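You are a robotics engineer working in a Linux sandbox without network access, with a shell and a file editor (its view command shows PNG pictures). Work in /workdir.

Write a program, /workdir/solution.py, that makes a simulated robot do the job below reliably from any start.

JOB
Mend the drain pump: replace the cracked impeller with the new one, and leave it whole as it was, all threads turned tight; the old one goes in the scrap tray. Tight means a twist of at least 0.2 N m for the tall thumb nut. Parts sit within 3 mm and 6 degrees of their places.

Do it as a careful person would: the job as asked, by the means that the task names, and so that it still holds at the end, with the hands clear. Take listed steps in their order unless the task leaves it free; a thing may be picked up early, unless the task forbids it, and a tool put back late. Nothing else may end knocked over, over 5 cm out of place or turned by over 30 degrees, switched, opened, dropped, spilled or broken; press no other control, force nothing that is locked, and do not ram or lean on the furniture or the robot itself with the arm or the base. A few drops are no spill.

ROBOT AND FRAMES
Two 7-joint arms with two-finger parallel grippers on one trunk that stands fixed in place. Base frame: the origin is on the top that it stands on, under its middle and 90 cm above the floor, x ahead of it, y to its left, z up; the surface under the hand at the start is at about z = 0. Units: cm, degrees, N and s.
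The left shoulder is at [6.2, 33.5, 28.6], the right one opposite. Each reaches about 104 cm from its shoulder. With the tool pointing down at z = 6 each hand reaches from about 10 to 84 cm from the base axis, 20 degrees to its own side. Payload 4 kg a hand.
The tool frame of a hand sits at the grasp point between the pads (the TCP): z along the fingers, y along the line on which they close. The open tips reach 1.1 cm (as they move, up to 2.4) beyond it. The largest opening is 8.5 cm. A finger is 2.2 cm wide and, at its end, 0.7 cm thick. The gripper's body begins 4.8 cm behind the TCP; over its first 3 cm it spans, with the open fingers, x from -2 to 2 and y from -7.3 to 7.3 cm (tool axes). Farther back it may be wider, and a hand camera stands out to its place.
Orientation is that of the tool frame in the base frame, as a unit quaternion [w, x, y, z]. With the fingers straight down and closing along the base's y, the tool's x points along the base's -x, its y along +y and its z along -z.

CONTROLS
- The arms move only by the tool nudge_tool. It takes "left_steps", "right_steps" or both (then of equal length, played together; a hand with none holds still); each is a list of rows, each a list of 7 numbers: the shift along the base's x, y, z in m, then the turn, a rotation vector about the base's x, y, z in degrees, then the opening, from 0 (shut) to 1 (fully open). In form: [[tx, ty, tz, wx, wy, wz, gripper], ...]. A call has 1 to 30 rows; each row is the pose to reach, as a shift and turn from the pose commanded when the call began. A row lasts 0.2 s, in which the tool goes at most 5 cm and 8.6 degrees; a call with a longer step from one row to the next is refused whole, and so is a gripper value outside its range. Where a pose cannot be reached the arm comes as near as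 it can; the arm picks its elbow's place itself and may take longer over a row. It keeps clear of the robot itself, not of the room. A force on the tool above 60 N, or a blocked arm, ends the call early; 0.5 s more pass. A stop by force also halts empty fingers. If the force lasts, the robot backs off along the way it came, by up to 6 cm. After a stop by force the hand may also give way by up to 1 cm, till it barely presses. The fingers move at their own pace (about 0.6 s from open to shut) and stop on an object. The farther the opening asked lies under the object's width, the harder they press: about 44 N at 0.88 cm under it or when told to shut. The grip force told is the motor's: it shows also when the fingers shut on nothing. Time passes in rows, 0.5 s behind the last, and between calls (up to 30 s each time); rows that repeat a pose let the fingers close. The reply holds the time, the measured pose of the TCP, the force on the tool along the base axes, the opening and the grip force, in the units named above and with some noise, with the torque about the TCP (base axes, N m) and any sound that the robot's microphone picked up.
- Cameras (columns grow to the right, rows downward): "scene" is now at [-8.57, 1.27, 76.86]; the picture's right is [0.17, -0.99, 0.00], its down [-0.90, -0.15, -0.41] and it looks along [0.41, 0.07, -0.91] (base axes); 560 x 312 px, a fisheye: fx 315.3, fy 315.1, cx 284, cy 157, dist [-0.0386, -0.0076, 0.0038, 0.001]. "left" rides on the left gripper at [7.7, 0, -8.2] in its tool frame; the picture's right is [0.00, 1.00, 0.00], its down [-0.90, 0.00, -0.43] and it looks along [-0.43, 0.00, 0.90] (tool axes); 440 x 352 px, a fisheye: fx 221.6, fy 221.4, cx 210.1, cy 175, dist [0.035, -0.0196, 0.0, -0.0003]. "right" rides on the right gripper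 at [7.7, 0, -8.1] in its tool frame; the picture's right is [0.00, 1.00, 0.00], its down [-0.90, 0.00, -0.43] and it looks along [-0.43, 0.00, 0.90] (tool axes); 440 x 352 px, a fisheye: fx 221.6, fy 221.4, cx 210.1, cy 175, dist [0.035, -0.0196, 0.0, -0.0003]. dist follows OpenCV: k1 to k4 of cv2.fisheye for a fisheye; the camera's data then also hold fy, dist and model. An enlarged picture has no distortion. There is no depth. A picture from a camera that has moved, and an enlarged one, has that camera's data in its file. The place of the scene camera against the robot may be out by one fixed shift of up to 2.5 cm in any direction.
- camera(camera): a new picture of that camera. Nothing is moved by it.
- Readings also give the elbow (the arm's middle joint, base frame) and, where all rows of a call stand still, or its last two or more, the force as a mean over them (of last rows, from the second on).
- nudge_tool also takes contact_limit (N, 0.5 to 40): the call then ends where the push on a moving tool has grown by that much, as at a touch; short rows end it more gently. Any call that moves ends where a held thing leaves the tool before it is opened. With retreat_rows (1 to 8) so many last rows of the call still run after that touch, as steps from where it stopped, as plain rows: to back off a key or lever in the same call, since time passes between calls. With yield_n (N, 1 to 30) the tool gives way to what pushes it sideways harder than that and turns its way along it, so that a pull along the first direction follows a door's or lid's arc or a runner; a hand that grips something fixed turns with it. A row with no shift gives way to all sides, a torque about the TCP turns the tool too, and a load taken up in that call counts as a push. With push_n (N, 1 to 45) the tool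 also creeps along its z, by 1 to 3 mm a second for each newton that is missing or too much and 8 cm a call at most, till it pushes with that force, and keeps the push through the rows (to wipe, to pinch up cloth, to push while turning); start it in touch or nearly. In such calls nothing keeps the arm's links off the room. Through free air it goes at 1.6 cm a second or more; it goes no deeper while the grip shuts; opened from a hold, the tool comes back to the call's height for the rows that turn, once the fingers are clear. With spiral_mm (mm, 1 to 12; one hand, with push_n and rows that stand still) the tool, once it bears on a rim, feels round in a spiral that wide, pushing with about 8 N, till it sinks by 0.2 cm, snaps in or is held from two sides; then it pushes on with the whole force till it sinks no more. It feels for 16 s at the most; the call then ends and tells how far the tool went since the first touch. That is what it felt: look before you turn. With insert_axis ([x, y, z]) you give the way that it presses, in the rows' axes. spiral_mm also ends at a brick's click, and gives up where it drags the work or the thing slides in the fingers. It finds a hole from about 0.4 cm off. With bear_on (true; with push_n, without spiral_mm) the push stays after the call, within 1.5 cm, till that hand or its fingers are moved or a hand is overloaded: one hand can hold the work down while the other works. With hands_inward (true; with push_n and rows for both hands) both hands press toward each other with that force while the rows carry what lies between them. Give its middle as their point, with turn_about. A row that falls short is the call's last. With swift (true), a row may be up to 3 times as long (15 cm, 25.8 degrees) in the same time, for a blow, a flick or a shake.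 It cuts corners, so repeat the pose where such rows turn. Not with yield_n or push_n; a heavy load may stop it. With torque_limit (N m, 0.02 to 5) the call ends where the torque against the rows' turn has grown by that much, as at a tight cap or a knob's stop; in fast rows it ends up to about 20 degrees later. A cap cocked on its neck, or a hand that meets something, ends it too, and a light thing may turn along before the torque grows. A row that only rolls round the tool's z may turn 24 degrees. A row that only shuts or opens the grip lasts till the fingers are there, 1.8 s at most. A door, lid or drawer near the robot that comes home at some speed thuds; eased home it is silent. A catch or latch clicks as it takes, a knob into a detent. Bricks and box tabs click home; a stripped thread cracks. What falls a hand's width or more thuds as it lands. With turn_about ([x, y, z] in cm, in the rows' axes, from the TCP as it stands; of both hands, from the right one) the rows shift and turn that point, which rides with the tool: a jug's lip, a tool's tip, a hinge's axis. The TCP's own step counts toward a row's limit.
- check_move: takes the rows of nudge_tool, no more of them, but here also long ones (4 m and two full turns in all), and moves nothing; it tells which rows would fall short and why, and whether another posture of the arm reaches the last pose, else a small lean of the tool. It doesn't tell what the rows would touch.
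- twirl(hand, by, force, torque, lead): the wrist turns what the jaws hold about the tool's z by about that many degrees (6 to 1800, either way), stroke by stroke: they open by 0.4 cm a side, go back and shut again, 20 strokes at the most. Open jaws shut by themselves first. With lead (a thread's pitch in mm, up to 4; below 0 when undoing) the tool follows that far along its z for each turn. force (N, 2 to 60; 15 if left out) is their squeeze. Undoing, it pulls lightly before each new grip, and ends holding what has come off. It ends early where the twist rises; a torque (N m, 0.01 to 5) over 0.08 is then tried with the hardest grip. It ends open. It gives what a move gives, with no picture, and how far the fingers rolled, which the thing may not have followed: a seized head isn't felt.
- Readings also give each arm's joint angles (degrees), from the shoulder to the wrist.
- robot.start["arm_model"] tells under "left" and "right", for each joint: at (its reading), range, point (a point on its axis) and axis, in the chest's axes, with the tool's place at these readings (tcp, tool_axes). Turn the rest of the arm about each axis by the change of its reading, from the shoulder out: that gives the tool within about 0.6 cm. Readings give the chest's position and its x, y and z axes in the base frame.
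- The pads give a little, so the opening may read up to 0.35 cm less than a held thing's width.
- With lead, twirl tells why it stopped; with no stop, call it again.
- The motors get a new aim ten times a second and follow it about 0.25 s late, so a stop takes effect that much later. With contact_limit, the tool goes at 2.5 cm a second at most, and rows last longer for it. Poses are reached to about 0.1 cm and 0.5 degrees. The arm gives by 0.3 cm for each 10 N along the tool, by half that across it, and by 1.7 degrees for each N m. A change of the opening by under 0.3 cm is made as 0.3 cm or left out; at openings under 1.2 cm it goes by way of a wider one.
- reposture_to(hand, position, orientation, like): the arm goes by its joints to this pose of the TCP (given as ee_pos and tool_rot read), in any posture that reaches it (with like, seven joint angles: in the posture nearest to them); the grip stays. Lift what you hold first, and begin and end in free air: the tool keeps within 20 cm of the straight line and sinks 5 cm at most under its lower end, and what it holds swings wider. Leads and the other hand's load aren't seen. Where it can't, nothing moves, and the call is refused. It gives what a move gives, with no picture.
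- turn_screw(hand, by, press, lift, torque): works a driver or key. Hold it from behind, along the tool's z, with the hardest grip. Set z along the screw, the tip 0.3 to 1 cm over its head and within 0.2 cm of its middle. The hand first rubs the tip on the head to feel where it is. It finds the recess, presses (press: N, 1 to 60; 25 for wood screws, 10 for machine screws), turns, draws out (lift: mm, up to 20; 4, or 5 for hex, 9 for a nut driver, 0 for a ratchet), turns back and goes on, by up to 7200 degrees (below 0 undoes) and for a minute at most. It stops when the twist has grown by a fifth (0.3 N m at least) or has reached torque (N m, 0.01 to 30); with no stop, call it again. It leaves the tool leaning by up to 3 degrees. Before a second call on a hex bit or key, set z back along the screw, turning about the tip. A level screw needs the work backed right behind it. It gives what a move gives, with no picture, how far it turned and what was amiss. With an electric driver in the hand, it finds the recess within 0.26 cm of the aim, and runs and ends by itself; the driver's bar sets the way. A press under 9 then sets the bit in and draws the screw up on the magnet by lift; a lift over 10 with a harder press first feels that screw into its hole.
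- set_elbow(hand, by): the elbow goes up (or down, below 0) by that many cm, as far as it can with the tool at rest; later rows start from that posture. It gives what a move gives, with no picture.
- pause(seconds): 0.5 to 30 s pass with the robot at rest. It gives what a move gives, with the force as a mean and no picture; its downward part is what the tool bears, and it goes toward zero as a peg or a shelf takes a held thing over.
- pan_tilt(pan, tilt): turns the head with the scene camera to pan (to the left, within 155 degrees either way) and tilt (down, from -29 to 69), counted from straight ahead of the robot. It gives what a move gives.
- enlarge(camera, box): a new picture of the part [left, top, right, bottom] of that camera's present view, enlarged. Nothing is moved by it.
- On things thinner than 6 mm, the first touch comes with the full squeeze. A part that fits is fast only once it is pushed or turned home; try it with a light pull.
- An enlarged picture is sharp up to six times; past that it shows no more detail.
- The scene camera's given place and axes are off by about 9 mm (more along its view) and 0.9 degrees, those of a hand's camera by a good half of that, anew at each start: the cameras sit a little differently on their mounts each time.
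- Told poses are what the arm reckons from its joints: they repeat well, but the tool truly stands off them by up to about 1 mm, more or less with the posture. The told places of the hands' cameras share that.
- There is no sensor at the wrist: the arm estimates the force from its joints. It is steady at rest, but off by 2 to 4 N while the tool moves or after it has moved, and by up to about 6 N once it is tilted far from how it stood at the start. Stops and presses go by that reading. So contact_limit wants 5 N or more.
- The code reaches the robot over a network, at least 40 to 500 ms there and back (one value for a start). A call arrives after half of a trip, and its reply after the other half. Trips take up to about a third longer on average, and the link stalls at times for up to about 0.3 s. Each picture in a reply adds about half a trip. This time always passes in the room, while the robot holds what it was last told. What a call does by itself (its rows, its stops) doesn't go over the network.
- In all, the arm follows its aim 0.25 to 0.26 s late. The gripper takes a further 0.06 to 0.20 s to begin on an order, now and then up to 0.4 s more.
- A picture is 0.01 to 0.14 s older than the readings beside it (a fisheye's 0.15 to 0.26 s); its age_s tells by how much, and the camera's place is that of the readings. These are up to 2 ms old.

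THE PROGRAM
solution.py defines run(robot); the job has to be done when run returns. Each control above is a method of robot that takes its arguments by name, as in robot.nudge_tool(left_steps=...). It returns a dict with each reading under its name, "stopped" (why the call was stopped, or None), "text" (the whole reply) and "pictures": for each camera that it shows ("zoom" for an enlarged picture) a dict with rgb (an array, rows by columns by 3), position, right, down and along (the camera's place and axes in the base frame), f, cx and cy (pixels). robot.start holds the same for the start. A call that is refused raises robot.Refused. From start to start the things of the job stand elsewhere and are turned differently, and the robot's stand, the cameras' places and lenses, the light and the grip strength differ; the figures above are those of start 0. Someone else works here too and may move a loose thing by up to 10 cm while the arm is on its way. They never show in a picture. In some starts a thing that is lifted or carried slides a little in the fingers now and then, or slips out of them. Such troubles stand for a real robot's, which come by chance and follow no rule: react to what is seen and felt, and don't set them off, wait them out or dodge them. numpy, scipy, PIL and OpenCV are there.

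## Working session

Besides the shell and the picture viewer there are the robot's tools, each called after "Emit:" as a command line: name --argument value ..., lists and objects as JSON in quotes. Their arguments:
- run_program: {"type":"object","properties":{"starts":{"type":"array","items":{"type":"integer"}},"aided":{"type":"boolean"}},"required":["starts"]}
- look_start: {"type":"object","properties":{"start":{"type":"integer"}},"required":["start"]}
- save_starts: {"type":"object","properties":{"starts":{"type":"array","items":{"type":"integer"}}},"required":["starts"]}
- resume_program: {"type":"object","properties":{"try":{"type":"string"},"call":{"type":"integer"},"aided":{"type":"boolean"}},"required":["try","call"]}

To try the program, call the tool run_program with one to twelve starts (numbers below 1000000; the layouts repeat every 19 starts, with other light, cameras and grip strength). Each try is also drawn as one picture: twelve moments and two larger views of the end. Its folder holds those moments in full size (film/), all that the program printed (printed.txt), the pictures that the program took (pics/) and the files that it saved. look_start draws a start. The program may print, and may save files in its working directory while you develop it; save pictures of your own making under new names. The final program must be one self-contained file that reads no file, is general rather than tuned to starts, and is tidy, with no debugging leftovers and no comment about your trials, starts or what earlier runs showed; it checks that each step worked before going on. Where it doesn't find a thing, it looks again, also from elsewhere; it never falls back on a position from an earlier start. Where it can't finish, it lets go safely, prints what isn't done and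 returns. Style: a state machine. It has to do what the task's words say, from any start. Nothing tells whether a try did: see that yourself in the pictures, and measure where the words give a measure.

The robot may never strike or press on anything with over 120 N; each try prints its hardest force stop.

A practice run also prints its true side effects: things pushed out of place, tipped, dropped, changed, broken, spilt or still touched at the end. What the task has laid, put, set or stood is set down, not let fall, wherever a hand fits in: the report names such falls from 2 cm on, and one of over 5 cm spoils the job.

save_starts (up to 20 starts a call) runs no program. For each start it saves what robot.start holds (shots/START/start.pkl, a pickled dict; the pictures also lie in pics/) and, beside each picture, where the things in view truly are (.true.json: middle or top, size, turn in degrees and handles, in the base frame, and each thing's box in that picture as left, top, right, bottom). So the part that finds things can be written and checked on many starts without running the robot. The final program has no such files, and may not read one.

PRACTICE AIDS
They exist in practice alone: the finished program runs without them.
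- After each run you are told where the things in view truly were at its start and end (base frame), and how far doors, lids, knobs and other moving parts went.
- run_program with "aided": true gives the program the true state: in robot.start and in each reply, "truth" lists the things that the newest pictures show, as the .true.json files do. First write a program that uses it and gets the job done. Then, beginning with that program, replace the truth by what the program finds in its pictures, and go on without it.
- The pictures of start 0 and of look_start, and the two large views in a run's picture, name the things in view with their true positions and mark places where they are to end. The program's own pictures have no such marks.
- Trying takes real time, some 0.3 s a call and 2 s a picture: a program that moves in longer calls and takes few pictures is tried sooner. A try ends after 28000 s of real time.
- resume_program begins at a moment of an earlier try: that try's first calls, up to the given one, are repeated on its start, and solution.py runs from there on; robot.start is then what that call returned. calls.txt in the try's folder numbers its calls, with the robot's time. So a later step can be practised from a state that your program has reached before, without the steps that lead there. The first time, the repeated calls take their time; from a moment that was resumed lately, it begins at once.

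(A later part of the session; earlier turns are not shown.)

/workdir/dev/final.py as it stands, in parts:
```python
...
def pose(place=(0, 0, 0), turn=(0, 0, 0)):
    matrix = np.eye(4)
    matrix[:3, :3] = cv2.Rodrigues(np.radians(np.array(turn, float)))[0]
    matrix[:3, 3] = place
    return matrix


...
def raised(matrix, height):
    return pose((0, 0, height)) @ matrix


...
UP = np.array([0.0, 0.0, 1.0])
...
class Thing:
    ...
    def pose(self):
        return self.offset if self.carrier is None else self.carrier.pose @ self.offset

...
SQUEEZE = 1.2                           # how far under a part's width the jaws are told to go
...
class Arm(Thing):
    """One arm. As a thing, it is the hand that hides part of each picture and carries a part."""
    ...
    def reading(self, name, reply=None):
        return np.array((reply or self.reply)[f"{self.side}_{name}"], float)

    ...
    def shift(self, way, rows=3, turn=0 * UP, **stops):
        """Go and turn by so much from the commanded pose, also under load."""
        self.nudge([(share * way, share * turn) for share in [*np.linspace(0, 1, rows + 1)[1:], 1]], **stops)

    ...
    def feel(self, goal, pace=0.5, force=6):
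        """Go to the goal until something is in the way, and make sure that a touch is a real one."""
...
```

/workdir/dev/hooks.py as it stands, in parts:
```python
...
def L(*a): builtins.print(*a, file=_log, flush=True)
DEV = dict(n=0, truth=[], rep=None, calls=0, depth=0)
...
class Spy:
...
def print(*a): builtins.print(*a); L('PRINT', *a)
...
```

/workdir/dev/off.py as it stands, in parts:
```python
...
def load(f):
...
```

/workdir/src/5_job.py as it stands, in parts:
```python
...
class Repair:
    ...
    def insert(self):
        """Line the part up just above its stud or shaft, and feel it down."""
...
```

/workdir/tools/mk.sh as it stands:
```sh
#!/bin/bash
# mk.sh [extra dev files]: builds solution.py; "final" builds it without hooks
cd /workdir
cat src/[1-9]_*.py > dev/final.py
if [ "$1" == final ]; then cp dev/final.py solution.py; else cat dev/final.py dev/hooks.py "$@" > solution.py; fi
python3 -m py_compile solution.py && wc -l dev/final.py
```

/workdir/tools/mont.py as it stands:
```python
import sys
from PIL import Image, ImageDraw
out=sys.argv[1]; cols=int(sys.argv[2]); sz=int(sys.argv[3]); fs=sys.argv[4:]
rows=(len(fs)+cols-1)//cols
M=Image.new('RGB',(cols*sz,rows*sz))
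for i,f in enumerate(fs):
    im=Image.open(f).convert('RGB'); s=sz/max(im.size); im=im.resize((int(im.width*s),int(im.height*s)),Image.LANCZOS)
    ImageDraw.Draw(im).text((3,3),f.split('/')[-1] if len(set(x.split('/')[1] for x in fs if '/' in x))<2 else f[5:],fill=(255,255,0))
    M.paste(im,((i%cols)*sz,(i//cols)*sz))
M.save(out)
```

```bash
cd /workdir && grep -h -i "snap\|click" runs/0[12]*/log.txt | cut -c1-330 | tail -30
```

```text
   .226 t943 2r [-0.  -0.  -0.2] [0. 0. 0.] g0.4  -> p[33.57, 10.99, 11.65] F[1.4, -5.3, 11.6] Tz0.28 w1.56 J7 97 J3 -7 heard: snap
   .230 t928 2r [-0.  -0.  -0.2] [0. 0. 0.] g0.4  -> p[26.87, 11.45, 11.78] F[-0.8, -4.4, 12.5] Tz0.03 w1.56 J7 86 J3 -14 heard: snap
   .268 t990 2r [-0.  -0.  -0.2] [0. 0. 0.] g0.4  -> p[33.78, 10.91, 11.59] F[0.0, -2.7, 12.0] Tz0.09 w1.57 J7 100 J3 -4 heard: snap
   .227 t994 2r [-0.  -0.  -0.2] [0. 0. 0.] g0.4  -> p[33.3, 11.04, 11.66] F[-1.1, -1.9, 13.5] Tz0.24 w1.57 J7 94 J3 -12 heard: snap
   .312 t1110 2r [-0.  -0.  -0.2] [0. 0. 0.] g0.4  -> p[28.42, 11.05, 11.79] F[-0.6, -5.5, 12.0] Tz0.03 w1.59 J7 69 J3 -42 heard: snap hardest press of base, trunk or arm so far: 309 N
   .224 t951 2r [-0.  -0.  -0.2] [0. 0. 0.] g0.4  -> p[28.57, 10.98, 11.75] F[-2.6, -2.4, 13.8] Tz-0.1 w1.55 J7 72 J3 -38 heard: snap
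   .252 t1065 2r [-0.  -0.  -0.2] [0. 0. 0.] g0.4  -> p[28.56, 10.94, 11.82] F[-0.6, -3.1, 9.2] Tz0.04 w1.6 J7 87 J3 -46 heard: snap
   .239 t1046 2r [-0.  -0.  -0.2] [0. 0. 0.] g0.4  -> p[27.21, 11.38, 11.71] F[-3.2, 0.0, 9.1] Tz0.02 w1.57 J7 -64 J3 3 heard: snap
   .231 t1030 2r [-0.  -0.  -0.2] [0. 0. 0.] g0.4  -> p[28.32, 11.03, 11.72] F[-1.0, -2.9, 11.4] Tz0.22 w1.56 J7 72 J3 -40 heard: snap
   .234 t1000 2r [-0.  -0.  -0.2] [0. 0. 0.] g0.4  -> p[33.3, 10.99, 11.86] F[-0.1, -6.0, 10.8] Tz0.14 w1.56 J7 113 J3 -14 heard: snap
   .232 t1003 2r [-0.  -0.  -0.2] [0. 0. 0.] g0.4  -> p[32.05, 16.51, 11.68] F[-1.2, -4.9, 10.0] Tz0.08 w1.56 J7 79 J3 -30 heard: snap
   .231 t1029 2r [-0.  -0.  -0.2] [0. 0. 0.] g0.4  -> p[28.54, 11.06, 11.6] F[-1.4, -2.5, 11.9] Tz-0.03 w1.56 J7 -61 J3 1 heard: snap
   .228 t1013 2r [-0.  -0.  -0.2] [0. 0. 0.] g0.4  -> p[28.27, 11.0, 11.7] F[0.0, -3.6, 11.2] Tz-0.1 w1.56 J7 86 J3 -43 heard: snap
   .227 t1003 2r [-0.  -0.  -0.2] [0. 0. 0.] g0.4  -> p[33.52, 11.0, 11.59] F[-1.0, -2.4, 9.3] Tz-0.04 w1.52 J7 94 J3 -13 heard: snap
   .234 t1098 2r [-0.  -0.  -0.2] [0. 0. 0.] g0.4  -> p[28.39, 10.99, 11.8] F[-2.6, -5.6, 10.4] Tz-0.03 w1.6 J7 89 J3 -44 heard: snap
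```

```bash
cd /workdir && cp solution.py dev/solution_v8.py && cat dev/x5.py | head -40; cat dev/state.py | head -40; grep -h -B9 -A3 "heard: snap" runs/022_start32/log.txt | cut -c1-250; grep -n "def make_cap" -A14 src/1_shapes.py; grep -n "def make_impeller" -A22 src/1_shapes.py
```

```text
def _exp(self):
    arm, nut = self.arm, self.part
    def yaw(tag):
        self.eye.whole()
        t = min([x for x in DEV['truth'] if x['name'] == 'tall thumb nut'], key=lambda x: norm(np.array(x['centre']) - nut.middle))
        m = [x for x in DEV['truth'] if x['name'] == 'pump motor']
        L('YAW', tag, t['yaw'], t['centre'], 'motor', m and m[0]['yaw'], 'Tz', arm.reading('ft_torque')[2], 'tool yaw %.1f' % attitude(arm.pose)[1])
    yaw('start')
    arm.twirl(-90); yaw('loosened'); arm.unwind()
    if self.robot.start['left_ee_pos'][0] > 43:
        for tq in (0.1, 0.2, 0.3, 0.3, 0.4, 0.5, 0.6, 0.8):
            arm.twirl(200, torque=tq); yaw(f'twirl {tq}')
    else:
        arm.jaws(0)
        for k in range(16):
            arm.shift(0 * UP, 3, -(20 if k < 3 else 5) * UP); arm.read(self.robot.pause(seconds=0.6)); yaw(f'step {k}')
            if abs(arm.reading('ft_torque')[2]) > 0.7: break
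        arm.jaws(4); yaw('open')
    arm.move(raised(arm.pose, 8))
    self.tasks.clear()
    return None
Repair.unscrew = _exp
Repair.review = lambda self: self.approach

SAVED = {'state': {'board': (None, [[0.01492380072222061, -0.9998886338847959, 0.0, 27.454349517822266], [0.9998886338847959, 0.01492380072222061, 0.0, 10.940975189208984], [0.0, 0.0, 1.0, 0.0], [0.0, 0.0, 0.0, 1.0]]), 'pump': (None, [[0.9998804043562604, 0.015465347857708018, -1.0532803438702485e-08, 26.89094204218628], [-0.015465347857708074, 0.9998804043562605, -6.874876819670023e-09, 11.416942641491302], [1.0425221399797814e-08, 7.036948083448511e-09, 1.0, 0.9000012550374176], [0.0, 0.0, 0.0, 1.0]]), 'scrap tray': (None, [[0.9999032443786599, 0.013910495355335067, -1.7095198517964263e-10, 22.467254844094562], [-0.01391049535533506, 0.9999032443786594, 1.5744488859606108e-09, 30.485033662301525], [1.9283680852939673e-10, -1.571918522384474e-09, 1.0, 0.8999983665069691], [0.0, 0.0, 0.0, 1.0]]), 'thumb nut 1': (None, [[0.7660444430107844, 0.6427876098154794, 3.311868876692483e-10, 27.216426255772138], [-0.6427876098154794, 0.7660444430107844, -7.717437894296321e-10, -2.139104177826197], [-7.497712226992888e-10, 3.783072137659551e-10, 0.9999999999999999, 0.9000000884136586], [0.0, 0.0, 0.0, 1.0]]), 'thumb nut 2': (None, [[0.9396926210719212, 0.3420201425398543, 8.264392275610887e-10, 33.520022486950694], [-0.34202014253985435, 0.9396926210719211, 8.564797578562807e-10, 24.84697861818623], [-4.836655153298799e-10, -1.0874865650949062e-09, 1.0, 0.9000001502556805], [0.0, 0.0, 0.0, 1.0]]), 'thumb nut 3': (None, [[0.9396926207859096, 0.34202014332566527, 4.858471397192001e-10, 19.947628455692563], [-0.34202014332566527, 0.9396926207859096, -4.2550992753647985e-10, -2.0072426112699415], [-6.020799384318228e-10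, 2.3367903061980094e-10, 1.0, 0.9000001837808748], [0.0, 0.0, 0.0, 1.0]]), 'housing': (None, [[0.9373850522819066, 0.34829479433153715, -2.242104945329784e-09, 33.07483911966735], [-0.34829479433153704, 0.9373850522819064, 1.04167152282337e-09, -11.412458906801032], [2.464524430043089e-09, -1.9553383407054033e-10, 0.9999999999999999, 0.9000000534275059], [0.0, 0.0, 0.0, 1.0]]), 'shaft cap': (None, [[0.9396926207860963, 0.34202014332515285, -1.4200137231549048e-10, 37.50455053480901], [-0.3420201433251529, 0.9396926207860963, 4.1389488061910295e-11, 1.5065647197167775], [1.4759368030458606e-10, 9.673933109440967e-12, 1.0, 0.8999999127249413], [0.0, 0.0, 0.0, 1.0]]), 'cracked impeller': (None, [[0.7749118180719214, -0.6320693587039876, -1.7095198550740543e-10, 22.467254844094562], [0.6320693587039872, 0.7749118180719212, 1.574448885274688e-09, 30.485033662301525], [-8.62688184568561e-10, -1.3281125603089847e-09, 0.9999999999999999, 1.2999983665069696], [0.0, 0.0, 0.0, 1.0]]), 'new impeller': (None, [[0.9998739735643302, 0.015875672857467844, -3.739502423543907e-09, 24.513504451260598], [-0.01587567285746794, 0.9998739735643302, -1.973494009060408e-09, -19.580114309273025], [3.7077006021055698e-09, 2.0326124137677335e-09, 1.0, 0.8999995556569756], [0.0, 0.0, 0.0, 1.0]])}, 'board': [[-43.71453094482422, -14.161108016967773, 0.0], [43.71453094482422, 14.161108016967773, 0.9]], 'error': [[0.9999841818903631, -0.004778282272611636, 0.00296715142596845, 0.05210943041051053], [0.00474167843397254, 0.9999140509561338, 0.012223223229694956, 0.00891090721848009], [-0.0030253024130130167, -0.012208960603483013, 0.9999208912840518, 0.19682268680309178], [0.0, 0.0, 0.0, 1.0]]}
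def resume(robot):
    spy = Spy(robot); spy.start = dict(robot.start); spy.start['pictures'] = robot.camera(camera='right')['pictures']
    DEV['rep'] = rep = Repair(spy); b = rep.bench; rep.eye.error = np.array(SAVED['error'])
    names = {t.name: t for t in b.things}; names['hand'] = rep.arm
    for n, (c, o) in SAVED['state'].items():
        names[n].carrier = None if c is None else names[c]; names[n].offset = None if o is None else np.array(o)
    b.board.solids = [Block(BLUE, *SAVED['board'])]
    return rep, names
  #68 see pump True 0.90/370 at [28.55 11.18  5.4 ] yaw 0.1 tilt 0.0 | err [ 0.05  0.18 -0.  ] true yaw 0 tilt 0 cpu 0.2
   .224 t1020 2r [ 0.06 -0.2  -0.03] [-0.4 -0.2  0.1] g0.4  -> p[28.67, 11.07, 13.03] F[0.8, 0.6, -0.3] Tz-0.01 w1.56 J7 -60 J3 2
   .225 t1022 12r [ 0.02  0.18 -1.6 ] [0.2 0.1 0.1] g0.4 {'contact_limit': 6} -> p[28.57, 11.1, 11.74] F[-0.1, 0.5, 2.1] Tz-0.02 w1.56 J7 -61 J3 1 stopped in row 12 (right hand): the force on the tool changed by as much as was asked; the commanded po
   .226 t1023 1r [0. 0. 0.] [0. 0. 0.] g0.4  -> p[28.57, 11.1, 11.74] F[0.0, 0.5, 2.1] Tz-0.01 w1.56 J7 -61 J3 1
   .227 t1025 4r [ 0.12  0.15 -0.31] [ 0.2 -0.   0.1] g0.4 {'contact_limit': 6} -> p[28.57, 11.1, 11.73] F[-0.3, 0.9, 1.9] Tz0.0 w1.56 J7 -61 J3 1 stopped in row 4 (right hand): the force on the tool changed by as much as was asked; the commanded pos
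   .228 t1026 1r [0. 0. 0.] [0. 0. 0.] g0.4  -> p[28.57, 11.11, 11.73] F[-0.2, 1.3, 2.0] Tz0.0 w1.56 J7 -61 J3 1
== press [shaft cap fitted] goal fitted tries 1 t 1026 call 228
   .229 t1027 2r [-0.  -0.  -0.2] [0. 0. 0.] g0.4  -> p[28.57, 11.11, 11.72] F[-0.4, 0.7, 4.6] Tz0.01 w1.56 J7 -61 J3 1
   .230 t1028 2r [-0.  -0.  -0.2] [0. 0. 0.] g0.4  -> p[28.57, 11.12, 11.7] F[-0.9, -0.5, 8.5] Tz0.01 w1.56 J7 -61 J3 1
   .231 t1029 2r [-0.  -0.  -0.2] [0. 0. 0.] g0.4  -> p[28.54, 11.06, 11.6] F[-1.4, -2.5, 11.9] Tz-0.03 w1.56 J7 -61 J3 1 heard: snap
   .232 t1031 4r [0.   0.   0.47] [0. 0. 0.] g0.4  -> p[28.52, 11.07, 11.6] F[-1.1, 0.4, 2.2] Tz0.01 w1.56 J7 -60 J3 1
== confirm [shaft cap fitted] goal fitted tries 1 t 1031 call 232
   .233 t1032 1r [0. 0. 0.] [0. 0. 0.] g3.2  -> p[28.62, 11.13, 11.6] F[0.7, 2.6, 0.9] Tz0.05 w3.24 J7 -60 J3 1
286:def make_cap():
287-    solids = lathe(ORANGE, [(0.81, 0.08), (0.81, 0.85)]) + lathe(BROWN, [(0.81, 0.85), (0.81, 0.97)])
288-    solids += lathe(ORANGE, [(0.81, 0.97), (0.81, 1.39), (0.66, 1.5)]) + disc(HOLE, 0.4, 0.08)
289-    return Part("shaft cap", solids, 0.85, 1.5, [ORANGE], 0,
290-                grip=Grip(1.59, 3.2, 0.85, 0.6), seat=pose(8.2 * UP), entry=0.8
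291-                ).tipping(map(pitch, (90, 180)), map(pitch, (20, 55, 135)), 30)
292-
293-
294-def make_impeller(name, paint, lit):
295-    solids = lathe(paint, [(2.41, 0.12), (2.41, 0.28), (0.8, 0.28), (0.8, 1.8)])
296-    solids += disc(HOLE, 0.44, 1.8) + disc(HOLE, 0.44, 0.12)
297-    for angle in (0, 60, 120):
298-        solids += [Block(paint, (-0.14, -2.34, 0.2), (0.14, 2.34, 1.67), spin(angle)),
299-                   Block(lit, (-0.14, -2.34, 1.71), (0.14, 2.34, 1.71), spin(angle))]
300-    return Part(name, solids, 2.45, 1.8, [paint], 60,
294:def make_impeller(name, paint, lit):
295-    solids = lathe(paint, [(2.41, 0.12), (2.41, 0.28), (0.8, 0.28), (0.8, 1.8)])
296-    solids += disc(HOLE, 0.44, 1.8) + disc(HOLE, 0.44, 0.12)
297-    for angle in (0, 60, 120):
298-        solids += [Block(paint, (-0.14, -2.34, 0.2), (0.14, 2.34, 1.67), spin(angle)),
299-                   Block(lit, (-0.14, -2.34, 1.71), (0.14, 2.34, 1.71), spin(angle))]
300-    return Part(name, solids, 2.45, 1.8, [paint], 60,
301-                grip=Grip(4.67, 6.2, 1.05, 0.65), seat=pose(6.4 * UP), entry=2.6
302-                ).tipping(map(pitch, (104, 180)), map(pitch, (25, 55, 140)), 60)
303-
304-
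```

```bash
cd /workdir && cat > dev/x6.py <<'E'
def run(robot):
    spy = Spy(robot); arm = Arm(spy, 'right'); arm.opening = 1.59 - SQUEEZE
    def look(tag):
        spy.enlarge(camera='right', box=[160, 130, 280, 226])
        L(tag, [(t['name'], t['centre'], t.get('tilt')) for t in DEV['truth'] if t['name'] in ('shaft cap', 'new impeller', 'pump motor')])
    L('start', arm.pose[:3, 3], robot.start['text'])
    look('above')
    arm.feel(raised(arm.pose, -1.6), pace=0.15); look('felt')
    for k in range(8):
        arm.shift(-0.2 * UP, 1); L(arm.reply['text'].split('\n')[-3:], arm.reading('finger_force')); look(k)
E
tools/mk.sh dev/x6.py
```

```text
1512 dev/final.py
```

Emit:
resume_program --try "033_start2068" --call 222 --aided true

```text
start 2068: the program ran to its end; ended at 1016 s after 19 calls; force stops 0; side effects: dp impeller is still touched; dp keeper is still touched; picture: runs/034_start2068/film.png
truly, at the start (base frame, cm): pump motor middle [33.5, 11.0, 5.4], turned -90.0 degrees; new impeller middle [31.5, -20.0, 1.8], turned -90.0 degrees; pump housing middle [33.6, 11.0, 10.4], turned -90.0 degrees; tall thumb nut middle [38.9, 11.0, 9.9], turned -90.0 degrees; tall thumb nut middle [31.2, 15.9, 9.9], turned -90.0 degrees; tall thumb nut middle [31.2, 6.1, 9.9], turned -90.0 degrees; scrap top [28.5, 30.0, 1.3], turned -90.0 degrees; starch trigger middle [45.4, 60.3, 18.1], turned to -0.0 degrees (shut 0.0, open 20.0); stain remover trigger middle [61.5, 59.7, 18.1], turned to -0.0 degrees (shut 0.0, open 20.0); starch spray bottle middle [48.9, 61.0, 11.6], turned -170.0 degrees; leaflet middle [59.0, -12.8, 13.7], turned -90.0 degrees; blue project board middle [34.5, 11.0, 0.5], turned -90.0 degrees; iron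 heat dial middle [62.5, 28.5, 7.9], turned to 0.0 degrees (shut 0.0, open 270.0); stain remover spray bottle middle [64.9, 60.9, 11.6], turned -160.0 degrees; iron plug middle [72.8, -5.0, 17.2], turned -90.0 degrees; clothes brush middle [31.0, 61.0, 1.8], turned -176.0 degrees
truly, at the end (base frame, cm): pump motor middle [33.5, 11.0, 5.4], turned -90.0 degrees; new impeller middle [33.5, 11.1, 8.2], turned -90.0 degrees; pump housing middle [41.0, -12.9, 4.2], turned -130.0 degrees; shaft cap middle [33.5, 11.0, 10.0], turned -129.0 degrees; tall thumb nut middle [33.5, -2.6, 3.2], turned -39.0 degrees; tall thumb nut middle [40.6, -2.4, 3.2], turned -88.0 degrees; tall thumb nut middle [26.3, -2.4, 3.2], turned -67.0 degrees; cracked impeller middle [28.5, 30.1, 2.2], turned -50.0 degrees; scrap top [28.5, 30.0, 1.3], turned -90.0 degrees; blue project board middle [34.5, 11.0, 0.4], turned -90.0 degrees; starch trigger middle [45.4, 60.3, 18.1], turned to -0.0 degrees (shut 0.0, open 20.0); scrap tray middle [28.5, 30.0, 2.3], turned -90.0 degrees; starch spray bottle middle [48.9, 61.0, 11.6], turned -170.0 degrees; clothes brush middle [31.0, 61.0, 1.8], turned -176.0 degrees; iron heat dial middle [62.5, 28.5, 7.9], turned to 0.0 degrees (shut 0.0, open 270.0); leaflet middle [59.0, -12.8, 13.7], turned -90.0 degrees
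truly, parts that move: starch trigger turns from 0 (shut) to 20 (open) degrees: -0 at the start, -0 to -0 on the way, -0 at the end; stain remover trigger turns from 0 (shut) to 20 (open) degrees: -0 at the start, -0 to -0 on the way, -0 at the end; iron heat dial turns from 0 (shut) to 270 (open) degrees: 0 at the start, 0 to 0 on the way, 0 at the end; steamer lid turns from 0 (shut) to 95 (open) degrees: -0 at the start, -0 to -0 on the way, -0 at the end; steam button slides from 0 (shut) to 3 (open) mm: -0 at the start, -0 to -0 on the way, -0 at the end
```

```bash
cd /workdir && cp dev/solution_v8.py solution.py; cut -c1-330 runs/034_start2068/log.txt; ls runs/034_start2068/pics | grep png | tail -12; python3 tools/mont.py /tmp/m1.png 5 320 $(ls runs/034_start2068/pics/*zoom.png | tail -10)
```

```text
start [33.34 10.95 12.68] clock: 1000.0
left_ee_pos: [31.98, 53.98, 33.0]
left_tool_rot: [0.0, 0.001, 1.0, 0.0]
left_wrist_force: [-1.9, 0.3, 0.9]
left_ft_torque: [-0.1, -0.48, 0.03]
left_gripper_width: 8.53
left_finger_force: 0.2
left_joint angles: [8.8, 3.6, 51.8, 99.8, -2.9, 77.9, -136.4]
left_elbow: [9.21, 33.3, 70.52]
right_ee_pos: [33.34, 10.95, 12.68]
right_tool_rot: [0.01, -0.002, 1.0, 0.003]
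right_wrist_force: [-0.2, 1.8, 2.4]
right_ft_torque: [-0.22, -0.08, -0.01]
right_gripper_width: 1.61
right_finger_force: 39.7
right_joint angles: [45.0, 39.9, -22.4, 87.4, 18.4, 55.4, 107.2]
right_elbow: [25.42, -14.39, 61.0]
right joints allow a turn about the tool's z of: [340.0, -100.0]
chest position: [0.0, 0.0, 28.57]
chest axes: [[1.0, 0.0, 0.0], [0.0, 1.0, 0.0], [0.0, 0.0, 1.0]]
head pan, tilt: [16.6, 46.9]
above [('pump motor', [33.5, 11.0, 5.4], 0), ('new impeller', [33.5, 11.0, 8.2], 0), ('shaft cap', [33.4, 11.0, 11.3], 1)]
   .2 t1004 12r [ 0.   0.  -1.6] [-0.  0. -0.] g0.4 {'contact_limit': 6} -> p[33.41, 10.98, 11.45] F[0.1, 1.2, 7.7] Tz-0.06 w1.61 J7 107 J3 -22
felt [('pump motor', [33.5, 11.0, 5.4], 0), ('new impeller', [33.5, 11.0, 8.2], 0), ('shaft cap', [33.4, 11.0, 10.1], 1)]
   .4 t1005 2r [-0.  -0.  -0.2] [0. 0. 0.] g0.4  -> p[33.41, 10.98, 11.43] F[-0.5, 0.3, 11.3] Tz-0.06 w1.61 J7 107 J3 -22
['chest position: [0.0, 0.0, 28.57]', 'chest axes: [[1.0, 0.0, 0.0001], [0.0, 1.0, 0.0], [-0.0001, 0.0, 1.0]]', 'head pan, tilt: [16.6, 46.9]'] 39.2
0 [('pump motor', [33.5, 11.0, 5.4], 0), ('new impeller', [33.5, 11.0, 8.2], 0), ('shaft cap', [33.4, 11.0, 10.0], 1)]
   .6 t1007 2r [-0.  -0.  -0.2] [0. 0. 0.] g0.4  -> p[33.41, 10.99, 11.42] F[-1.1, -1.0, 14.7] Tz-0.05 w1.61 J7 106 J3 -22
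['chest position: [0.0, 0.0, 28.57]', 'chest axes: [[1.0, 0.0, 0.0001], [0.0, 1.0, 0.0001], [-0.0001, -0.0001, 1.0]]', 'head pan, tilt: [16.6, 46.9]'] 39.3
1 [('pump motor', [33.5, 11.0, 5.4], 0), ('new impeller', [33.5, 11.0, 8.2], 0), ('shaft cap', [33.4, 11.0, 10.0], 1)]
   .8 t1008 2r [-0.  -0.  -0.2] [0. 0. 0.] g0.4  -> p[33.41, 10.99, 11.41] F[-1.7, -2.1, 18.4] Tz-0.05 w1.61 J7 106 J3 -22
['chest position: [0.0, 0.0, 28.57]', 'chest axes: [[1.0, 0.0, 0.0002], [0.0, 1.0, 0.0001], [-0.0002, -0.0001, 1.0]]', 'head pan, tilt: [16.6, 46.9]'] 39.9
2 [('pump motor', [33.5, 11.0, 5.4], 0), ('new impeller', [33.5, 11.0, 8.2], 0), ('shaft cap', [33.4, 11.0, 10.0], 1)]
   .10 t1010 2r [-0.  -0.  -0.2] [0. 0. 0.] g0.4  -> p[33.41, 11.0, 11.4] F[-2.3, -3.2, 21.9] Tz-0.06 w1.61 J7 106 J3 -22
['chest position: [-0.01, 0.0, 28.57]', 'chest axes: [[1.0, 0.0, 0.0002], [0.0, 1.0, 0.0001], [-0.0002, -0.0001, 1.0]]', 'head pan, tilt: [16.6, 46.9]'] 39.6
3 [('pump motor', [33.5, 11.0, 5.4], 0), ('new impeller', [33.5, 11.0, 8.2], 0), ('shaft cap', [33.4, 11.0, 10.0], 1)]
   .12 t1011 2r [-0.  -0.  -0.2] [0. 0. 0.] g0.4  -> p[33.41, 11.0, 11.4] F[-2.9, -4.4, 25.7] Tz-0.06 w1.61 J7 106 J3 -22
['chest position: [-0.01, 0.0, 28.57]', 'chest axes: [[1.0, 0.0, 0.0003], [0.0, 1.0, 0.0001], [-0.0003, -0.0001, 1.0]]', 'head pan, tilt: [16.6, 46.9]'] 40.0
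4 [('pump motor', [33.5, 11.0, 5.4], 0), ('new impeller', [33.5, 11.0, 8.2], 0), ('shaft cap', [33.4, 11.0, 10.0], 2)]
   .14 t1013 2r [-0.  -0.  -0.2] [0. 0. 0.] g0.4  -> p[33.4, 10.99, 11.38] F[-3.6, -5.6, 29.3] Tz-0.06 w1.61 J7 106 J3 -22
['chest position: [-0.01, 0.0, 28.57]', 'chest axes: [[1.0, 0.0, 0.0003], [0.0, 1.0, 0.0001], [-0.0003, -0.0001, 1.0]]', 'head pan, tilt: [16.6, 46.9]'] 39.9
5 [('pump motor', [33.5, 11.0, 5.4], 0), ('new impeller', [33.5, 11.0, 8.2], 0), ('shaft cap', [33.4, 11.0, 10.0], 2)]
   .16 t1014 2r [-0.  -0.  -0.2] [0. 0. 0.] g0.4  -> p[33.4, 10.99, 11.38] F[-4.1, -6.6, 32.9] Tz-0.06 w1.61 J7 106 J3 -22
['chest position: [-0.01, 0.0, 28.57]', 'chest axes: [[1.0, 0.0, 0.0003], [0.0, 1.0, 0.0001], [-0.0003, -0.0001, 1.0]]', 'head pan, tilt: [16.6, 46.9]'] 40.2
6 [('pump motor', [33.5, 11.0, 5.4], 0), ('new impeller', [33.5, 11.1, 8.2], 0), ('shaft cap', [33.4, 11.0, 10.0], 2)]
   .18 t1016 2r [-0.  -0.  -0.2] [0. 0. 0.] g0.4  -> p[33.4, 11.0, 11.37] F[-4.7, -7.8, 36.4] Tz-0.06 w1.61 J7 106 J3 -22
['chest position: [-0.01, 0.0, 28.57]', 'chest axes: [[1.0, 0.0, 0.0004], [0.0, 1.0, 0.0001], [-0.0004, -0.0001, 1.0]]', 'head pan, tilt: [16.6, 46.9]'] 39.8
7 [('pump motor', [33.5, 11.0, 5.4], 0), ('new impeller', [33.5, 11.1, 8.2], 0), ('shaft cap', [33.5, 11.0, 10.0], 2)]
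250_zoom.png
252_zoom.png
254_zoom.png
256_zoom.png
258_zoom.png
260_zoom.png
262_zoom.png
264_zoom.png
266_zoom.png
268_zoom.png
```

View /tmp/m1.png

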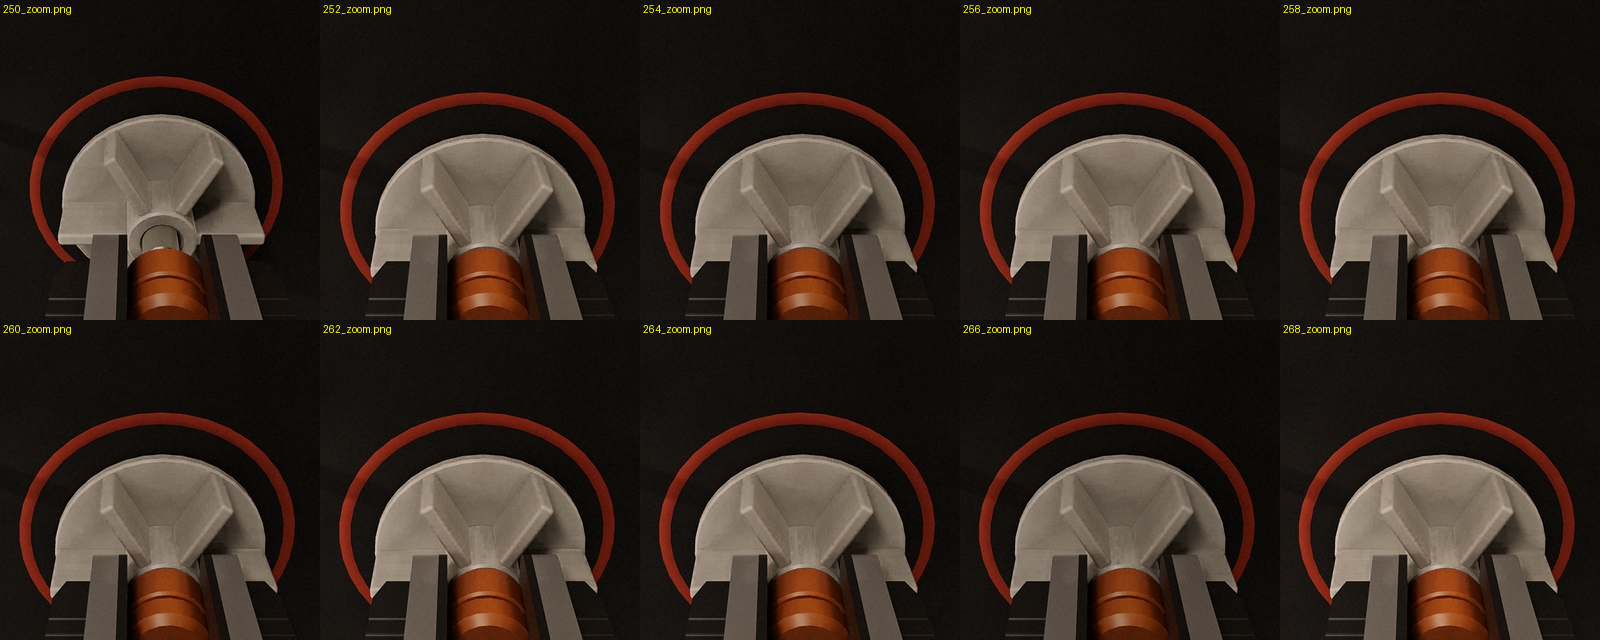

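```bash
cd /workdir && python3 - <<'E'
import json,glob,sys
sys.path.insert(0,'dev')
import numpy as np
for run,lo,hi in(('033_start2068',225,248),('033_start2079',215,245)):
    for f in sorted(glob.glob(f'runs/{run}/pics/*.json')):
        n=int(f.split('/')[-1][:3])
        if lo<=n<=hi and 'true' not in f:
            j=json.load(open(f)); print(run,f.split('/')[-1],np.round(j['position'],2),j.get('age_s'))
E
python3 tools/mont.py /tmp/m1.png 4 400 runs/033_start2068/pics/{163,170,230,233,241,246,262,426}_zoom.png
```

```text
033_start2068 227_zoom.json [29.55 17.63 22.19] 0.2
033_start2068 228_zoom.json [29.55 17.63 22.18] 0.171
033_start2068 230_zoom.json [52.28  6.75 21.63] 0.179
033_start2068 231_right.json [52.28  6.76 21.64] 0.174
033_start2068 233_zoom.json [52.36  6.89 11.76] 0.195
033_start2068 241_zoom.json [25.52 10.95 21.8 ] 0.187
033_start2068 242_zoom.json [25.53 10.95 21.79] 0.198
033_start2068 243_right.json [25.53 10.95 21.8 ] 0.193
033_start2068 246_zoom.json [25.43 10.86 20.65] 0.182
033_start2068 247_zoom.json [25.43 10.86 20.66] 0.193
033_start2079 221_zoom.json [32.88 18.89 20.81] 0.242
033_start2079 222_zoom.json [32.88 18.9  20.8 ] 0.24
033_start2079 224_zoom.json [33.43  6.45 21.57] 0.24
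033_start2079 225_right.json [33.43  6.45 21.56] 0.234
033_start2079 227_zoom.json [33.4   6.48 11.68] 0.245
033_start2079 233_zoom.json [20.54 10.94 21.76] 0.222
033_start2079 234_zoom.json [20.55 10.93 21.76] 0.24
033_start2079 235_right.json [20.55 10.93 21.76] 0.251
033_start2079 237_zoom.json [20.63 10.81 21.16] 0.232
033_start2079 238_zoom.json [20.63 10.82 21.17] 0.227
```

View /tmp/m1.png

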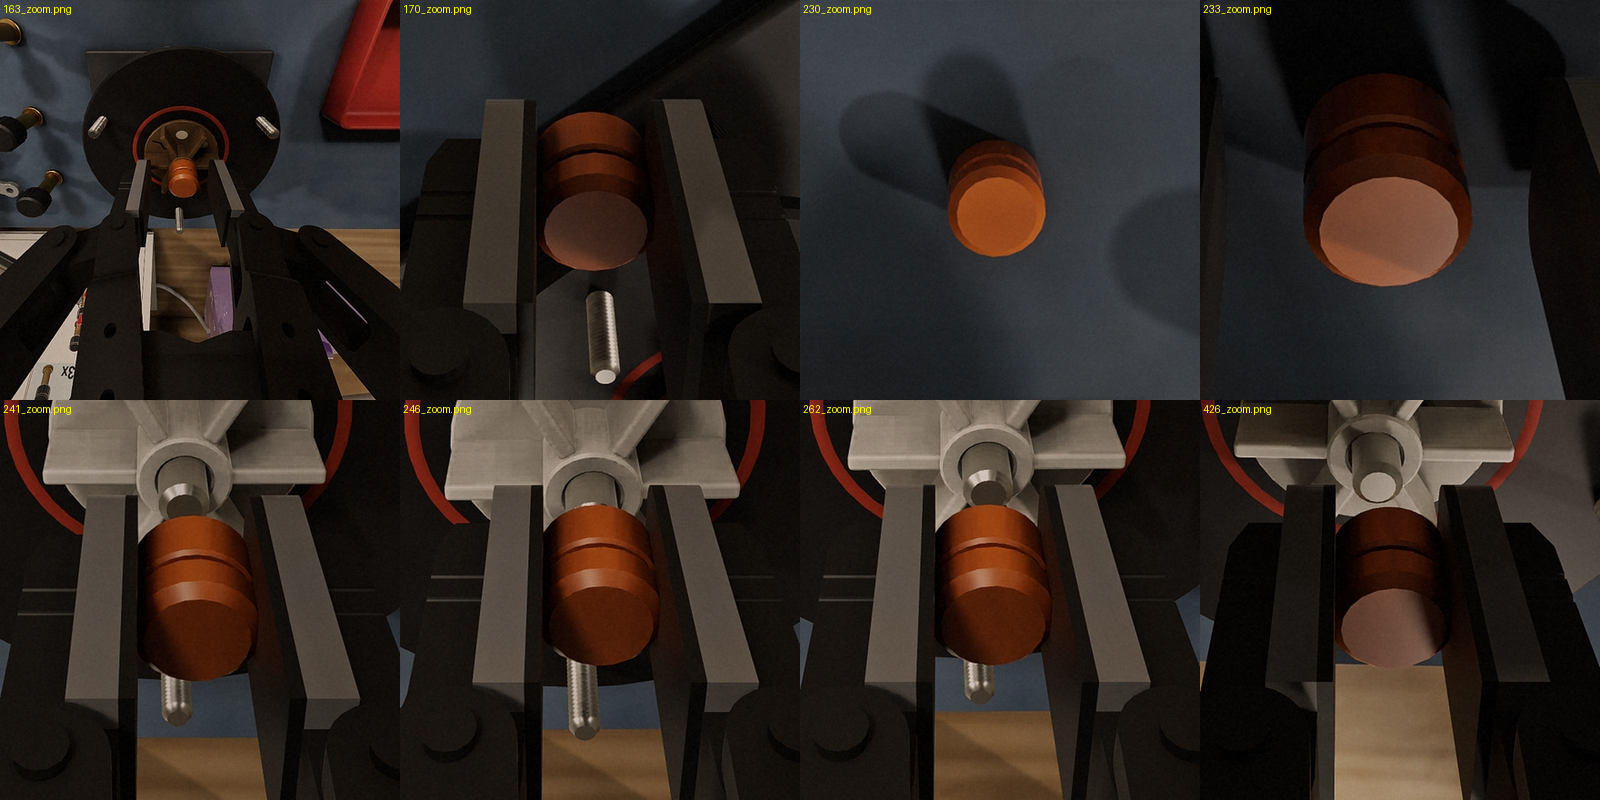

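```bash
cd /workdir && cat > tools/extra.py <<'E'
import difflib,re,sys,glob
def seq(d):
    return [(f.split('/')[-1][:3],f.split('_')[-1][0]) for f in sorted(glob.glob(f'/workdir/runs/{d}/pics/*.png'))]
for d in sys.argv[1:]:
    s=seq(d); print(d,len(s),' '.join(a+b for a,b in s))
E
python3 tools/extra.py 033_start2062 033_start2021 033_start2079; python3 tools/mont.py /tmp/m1.png 10 160 $(ls runs/033_start2062/pics/*.png | sed -n 4,103p); python3 tools/mont.py /tmp/m2.png 10 160 $(ls runs/033_start2062/pics/*.png | sed -n 104,200p)
```

```text
033_start2062 175 000l 000r 000s 005r 006r 007z 010z 012z 015z 017z 021r 022z 023r 024z 028z 031z 034z 036z 039z 055z 056r 067z 069z 070r 073z 089z 090r 099z 102z 103r 105z 121z 122r 131z 133z 134r 136z 143z 144r 154z 156z 157r 159z 165z 166r 176z 178z 179r 182z 188z 189z 190r 199z 201z 202r 206z 212z 213z 214r 217z 218z 224z 225z 227z 228r 231z 234z 235z 236z 238z 239z 240z 243z 245r 246z 248z 250z 252z 254z 256z 263z 264z 266z 267z 268z 270z 272r 273z 275z 278z 280z 282z 285z 292z 293r 303z 304z 306z 307z 308z 310z 311r 312z 315z 317z 319z 321z 325z 332z 333r 344z 345z 347z 348z 349z 351z 352r 353z 355z 357z 359z 361z 363z 369z 370z 371r 373z 374z 386z 387z 390z 391r 393z 399z 400z 401r 404z 405z 410z 411z 413z 414r 417z 423z 424z 425r 428z 429z 449z 450z 452z 453r 457z 463z 464z 465r 468z 469z 477z 478z 498z 499z 501z 502r 506z 512z 513z 514r 516z 517z 537z 538z 540z 541z 542z
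033_start2021 122 000l 000r 000s 005r 006r 007z 010z 012z 015z 017z 021r 022z 023r 024z 027z 030z 033z 035z 038z 054z 055r 066z 068z 069r 073z 092z 093r 103z 105z 106r 108z 126z 127r 138z 140z 141r 143z 149z 150r 159z 161z 162r 164z 171z 172r 180z 182z 183r 185z 191z 192z 193r 202z 205z 206r 209z 215z 216z 217r 219z 220z 226z 227z 229z 230r 233z 239z 240z 241r 245z 246z 254z 255z 257z 258r 260z 266z 267z 268r 271z 272z 280z 281z 283z 284r 288z 294z 295z 296r 298z 299z 319z 320z 322z 323r 326z 332z 333z 334r 337z 338z 346z 347z 356z 357z 366z 367z 387z 388z 390z 391r 395z 401z 402z 403r 406z 407z 426z 427z 429z 430z 431z
033_start2079 116 000l 000r 000s 005r 006r 007z 010z 012z 015z 017z 021r 022z 023r 024z 027z 030z 033z 035z 038z 054z 055r 065z 067z 068r 072z 090z 091r 100z 102z 103r 105z 121z 122r 131z 133z 134r 136z 142z 143r 153z 155z 156r 158z 164z 165r 174z 176z 177r 179z 186z 187z 188r 197z 199z 200r 203z 209z 210z 211r 213z 214z 221z 222z 224z 225r 227z 233z 234z 235r 237z 238z 247z 248z 250z 251r 253z 260z 261z 262r 264z 265z 273z 274z 276z 277r 280z 286z 287z 288r 290z 291z 310z 311z 313z 314r 317z 323z 324z 325r 327z 328z 346z 347z 349z 350r 354z 360z 361z 362r 364z 365z 383z 384z 386z 387z 388z
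```

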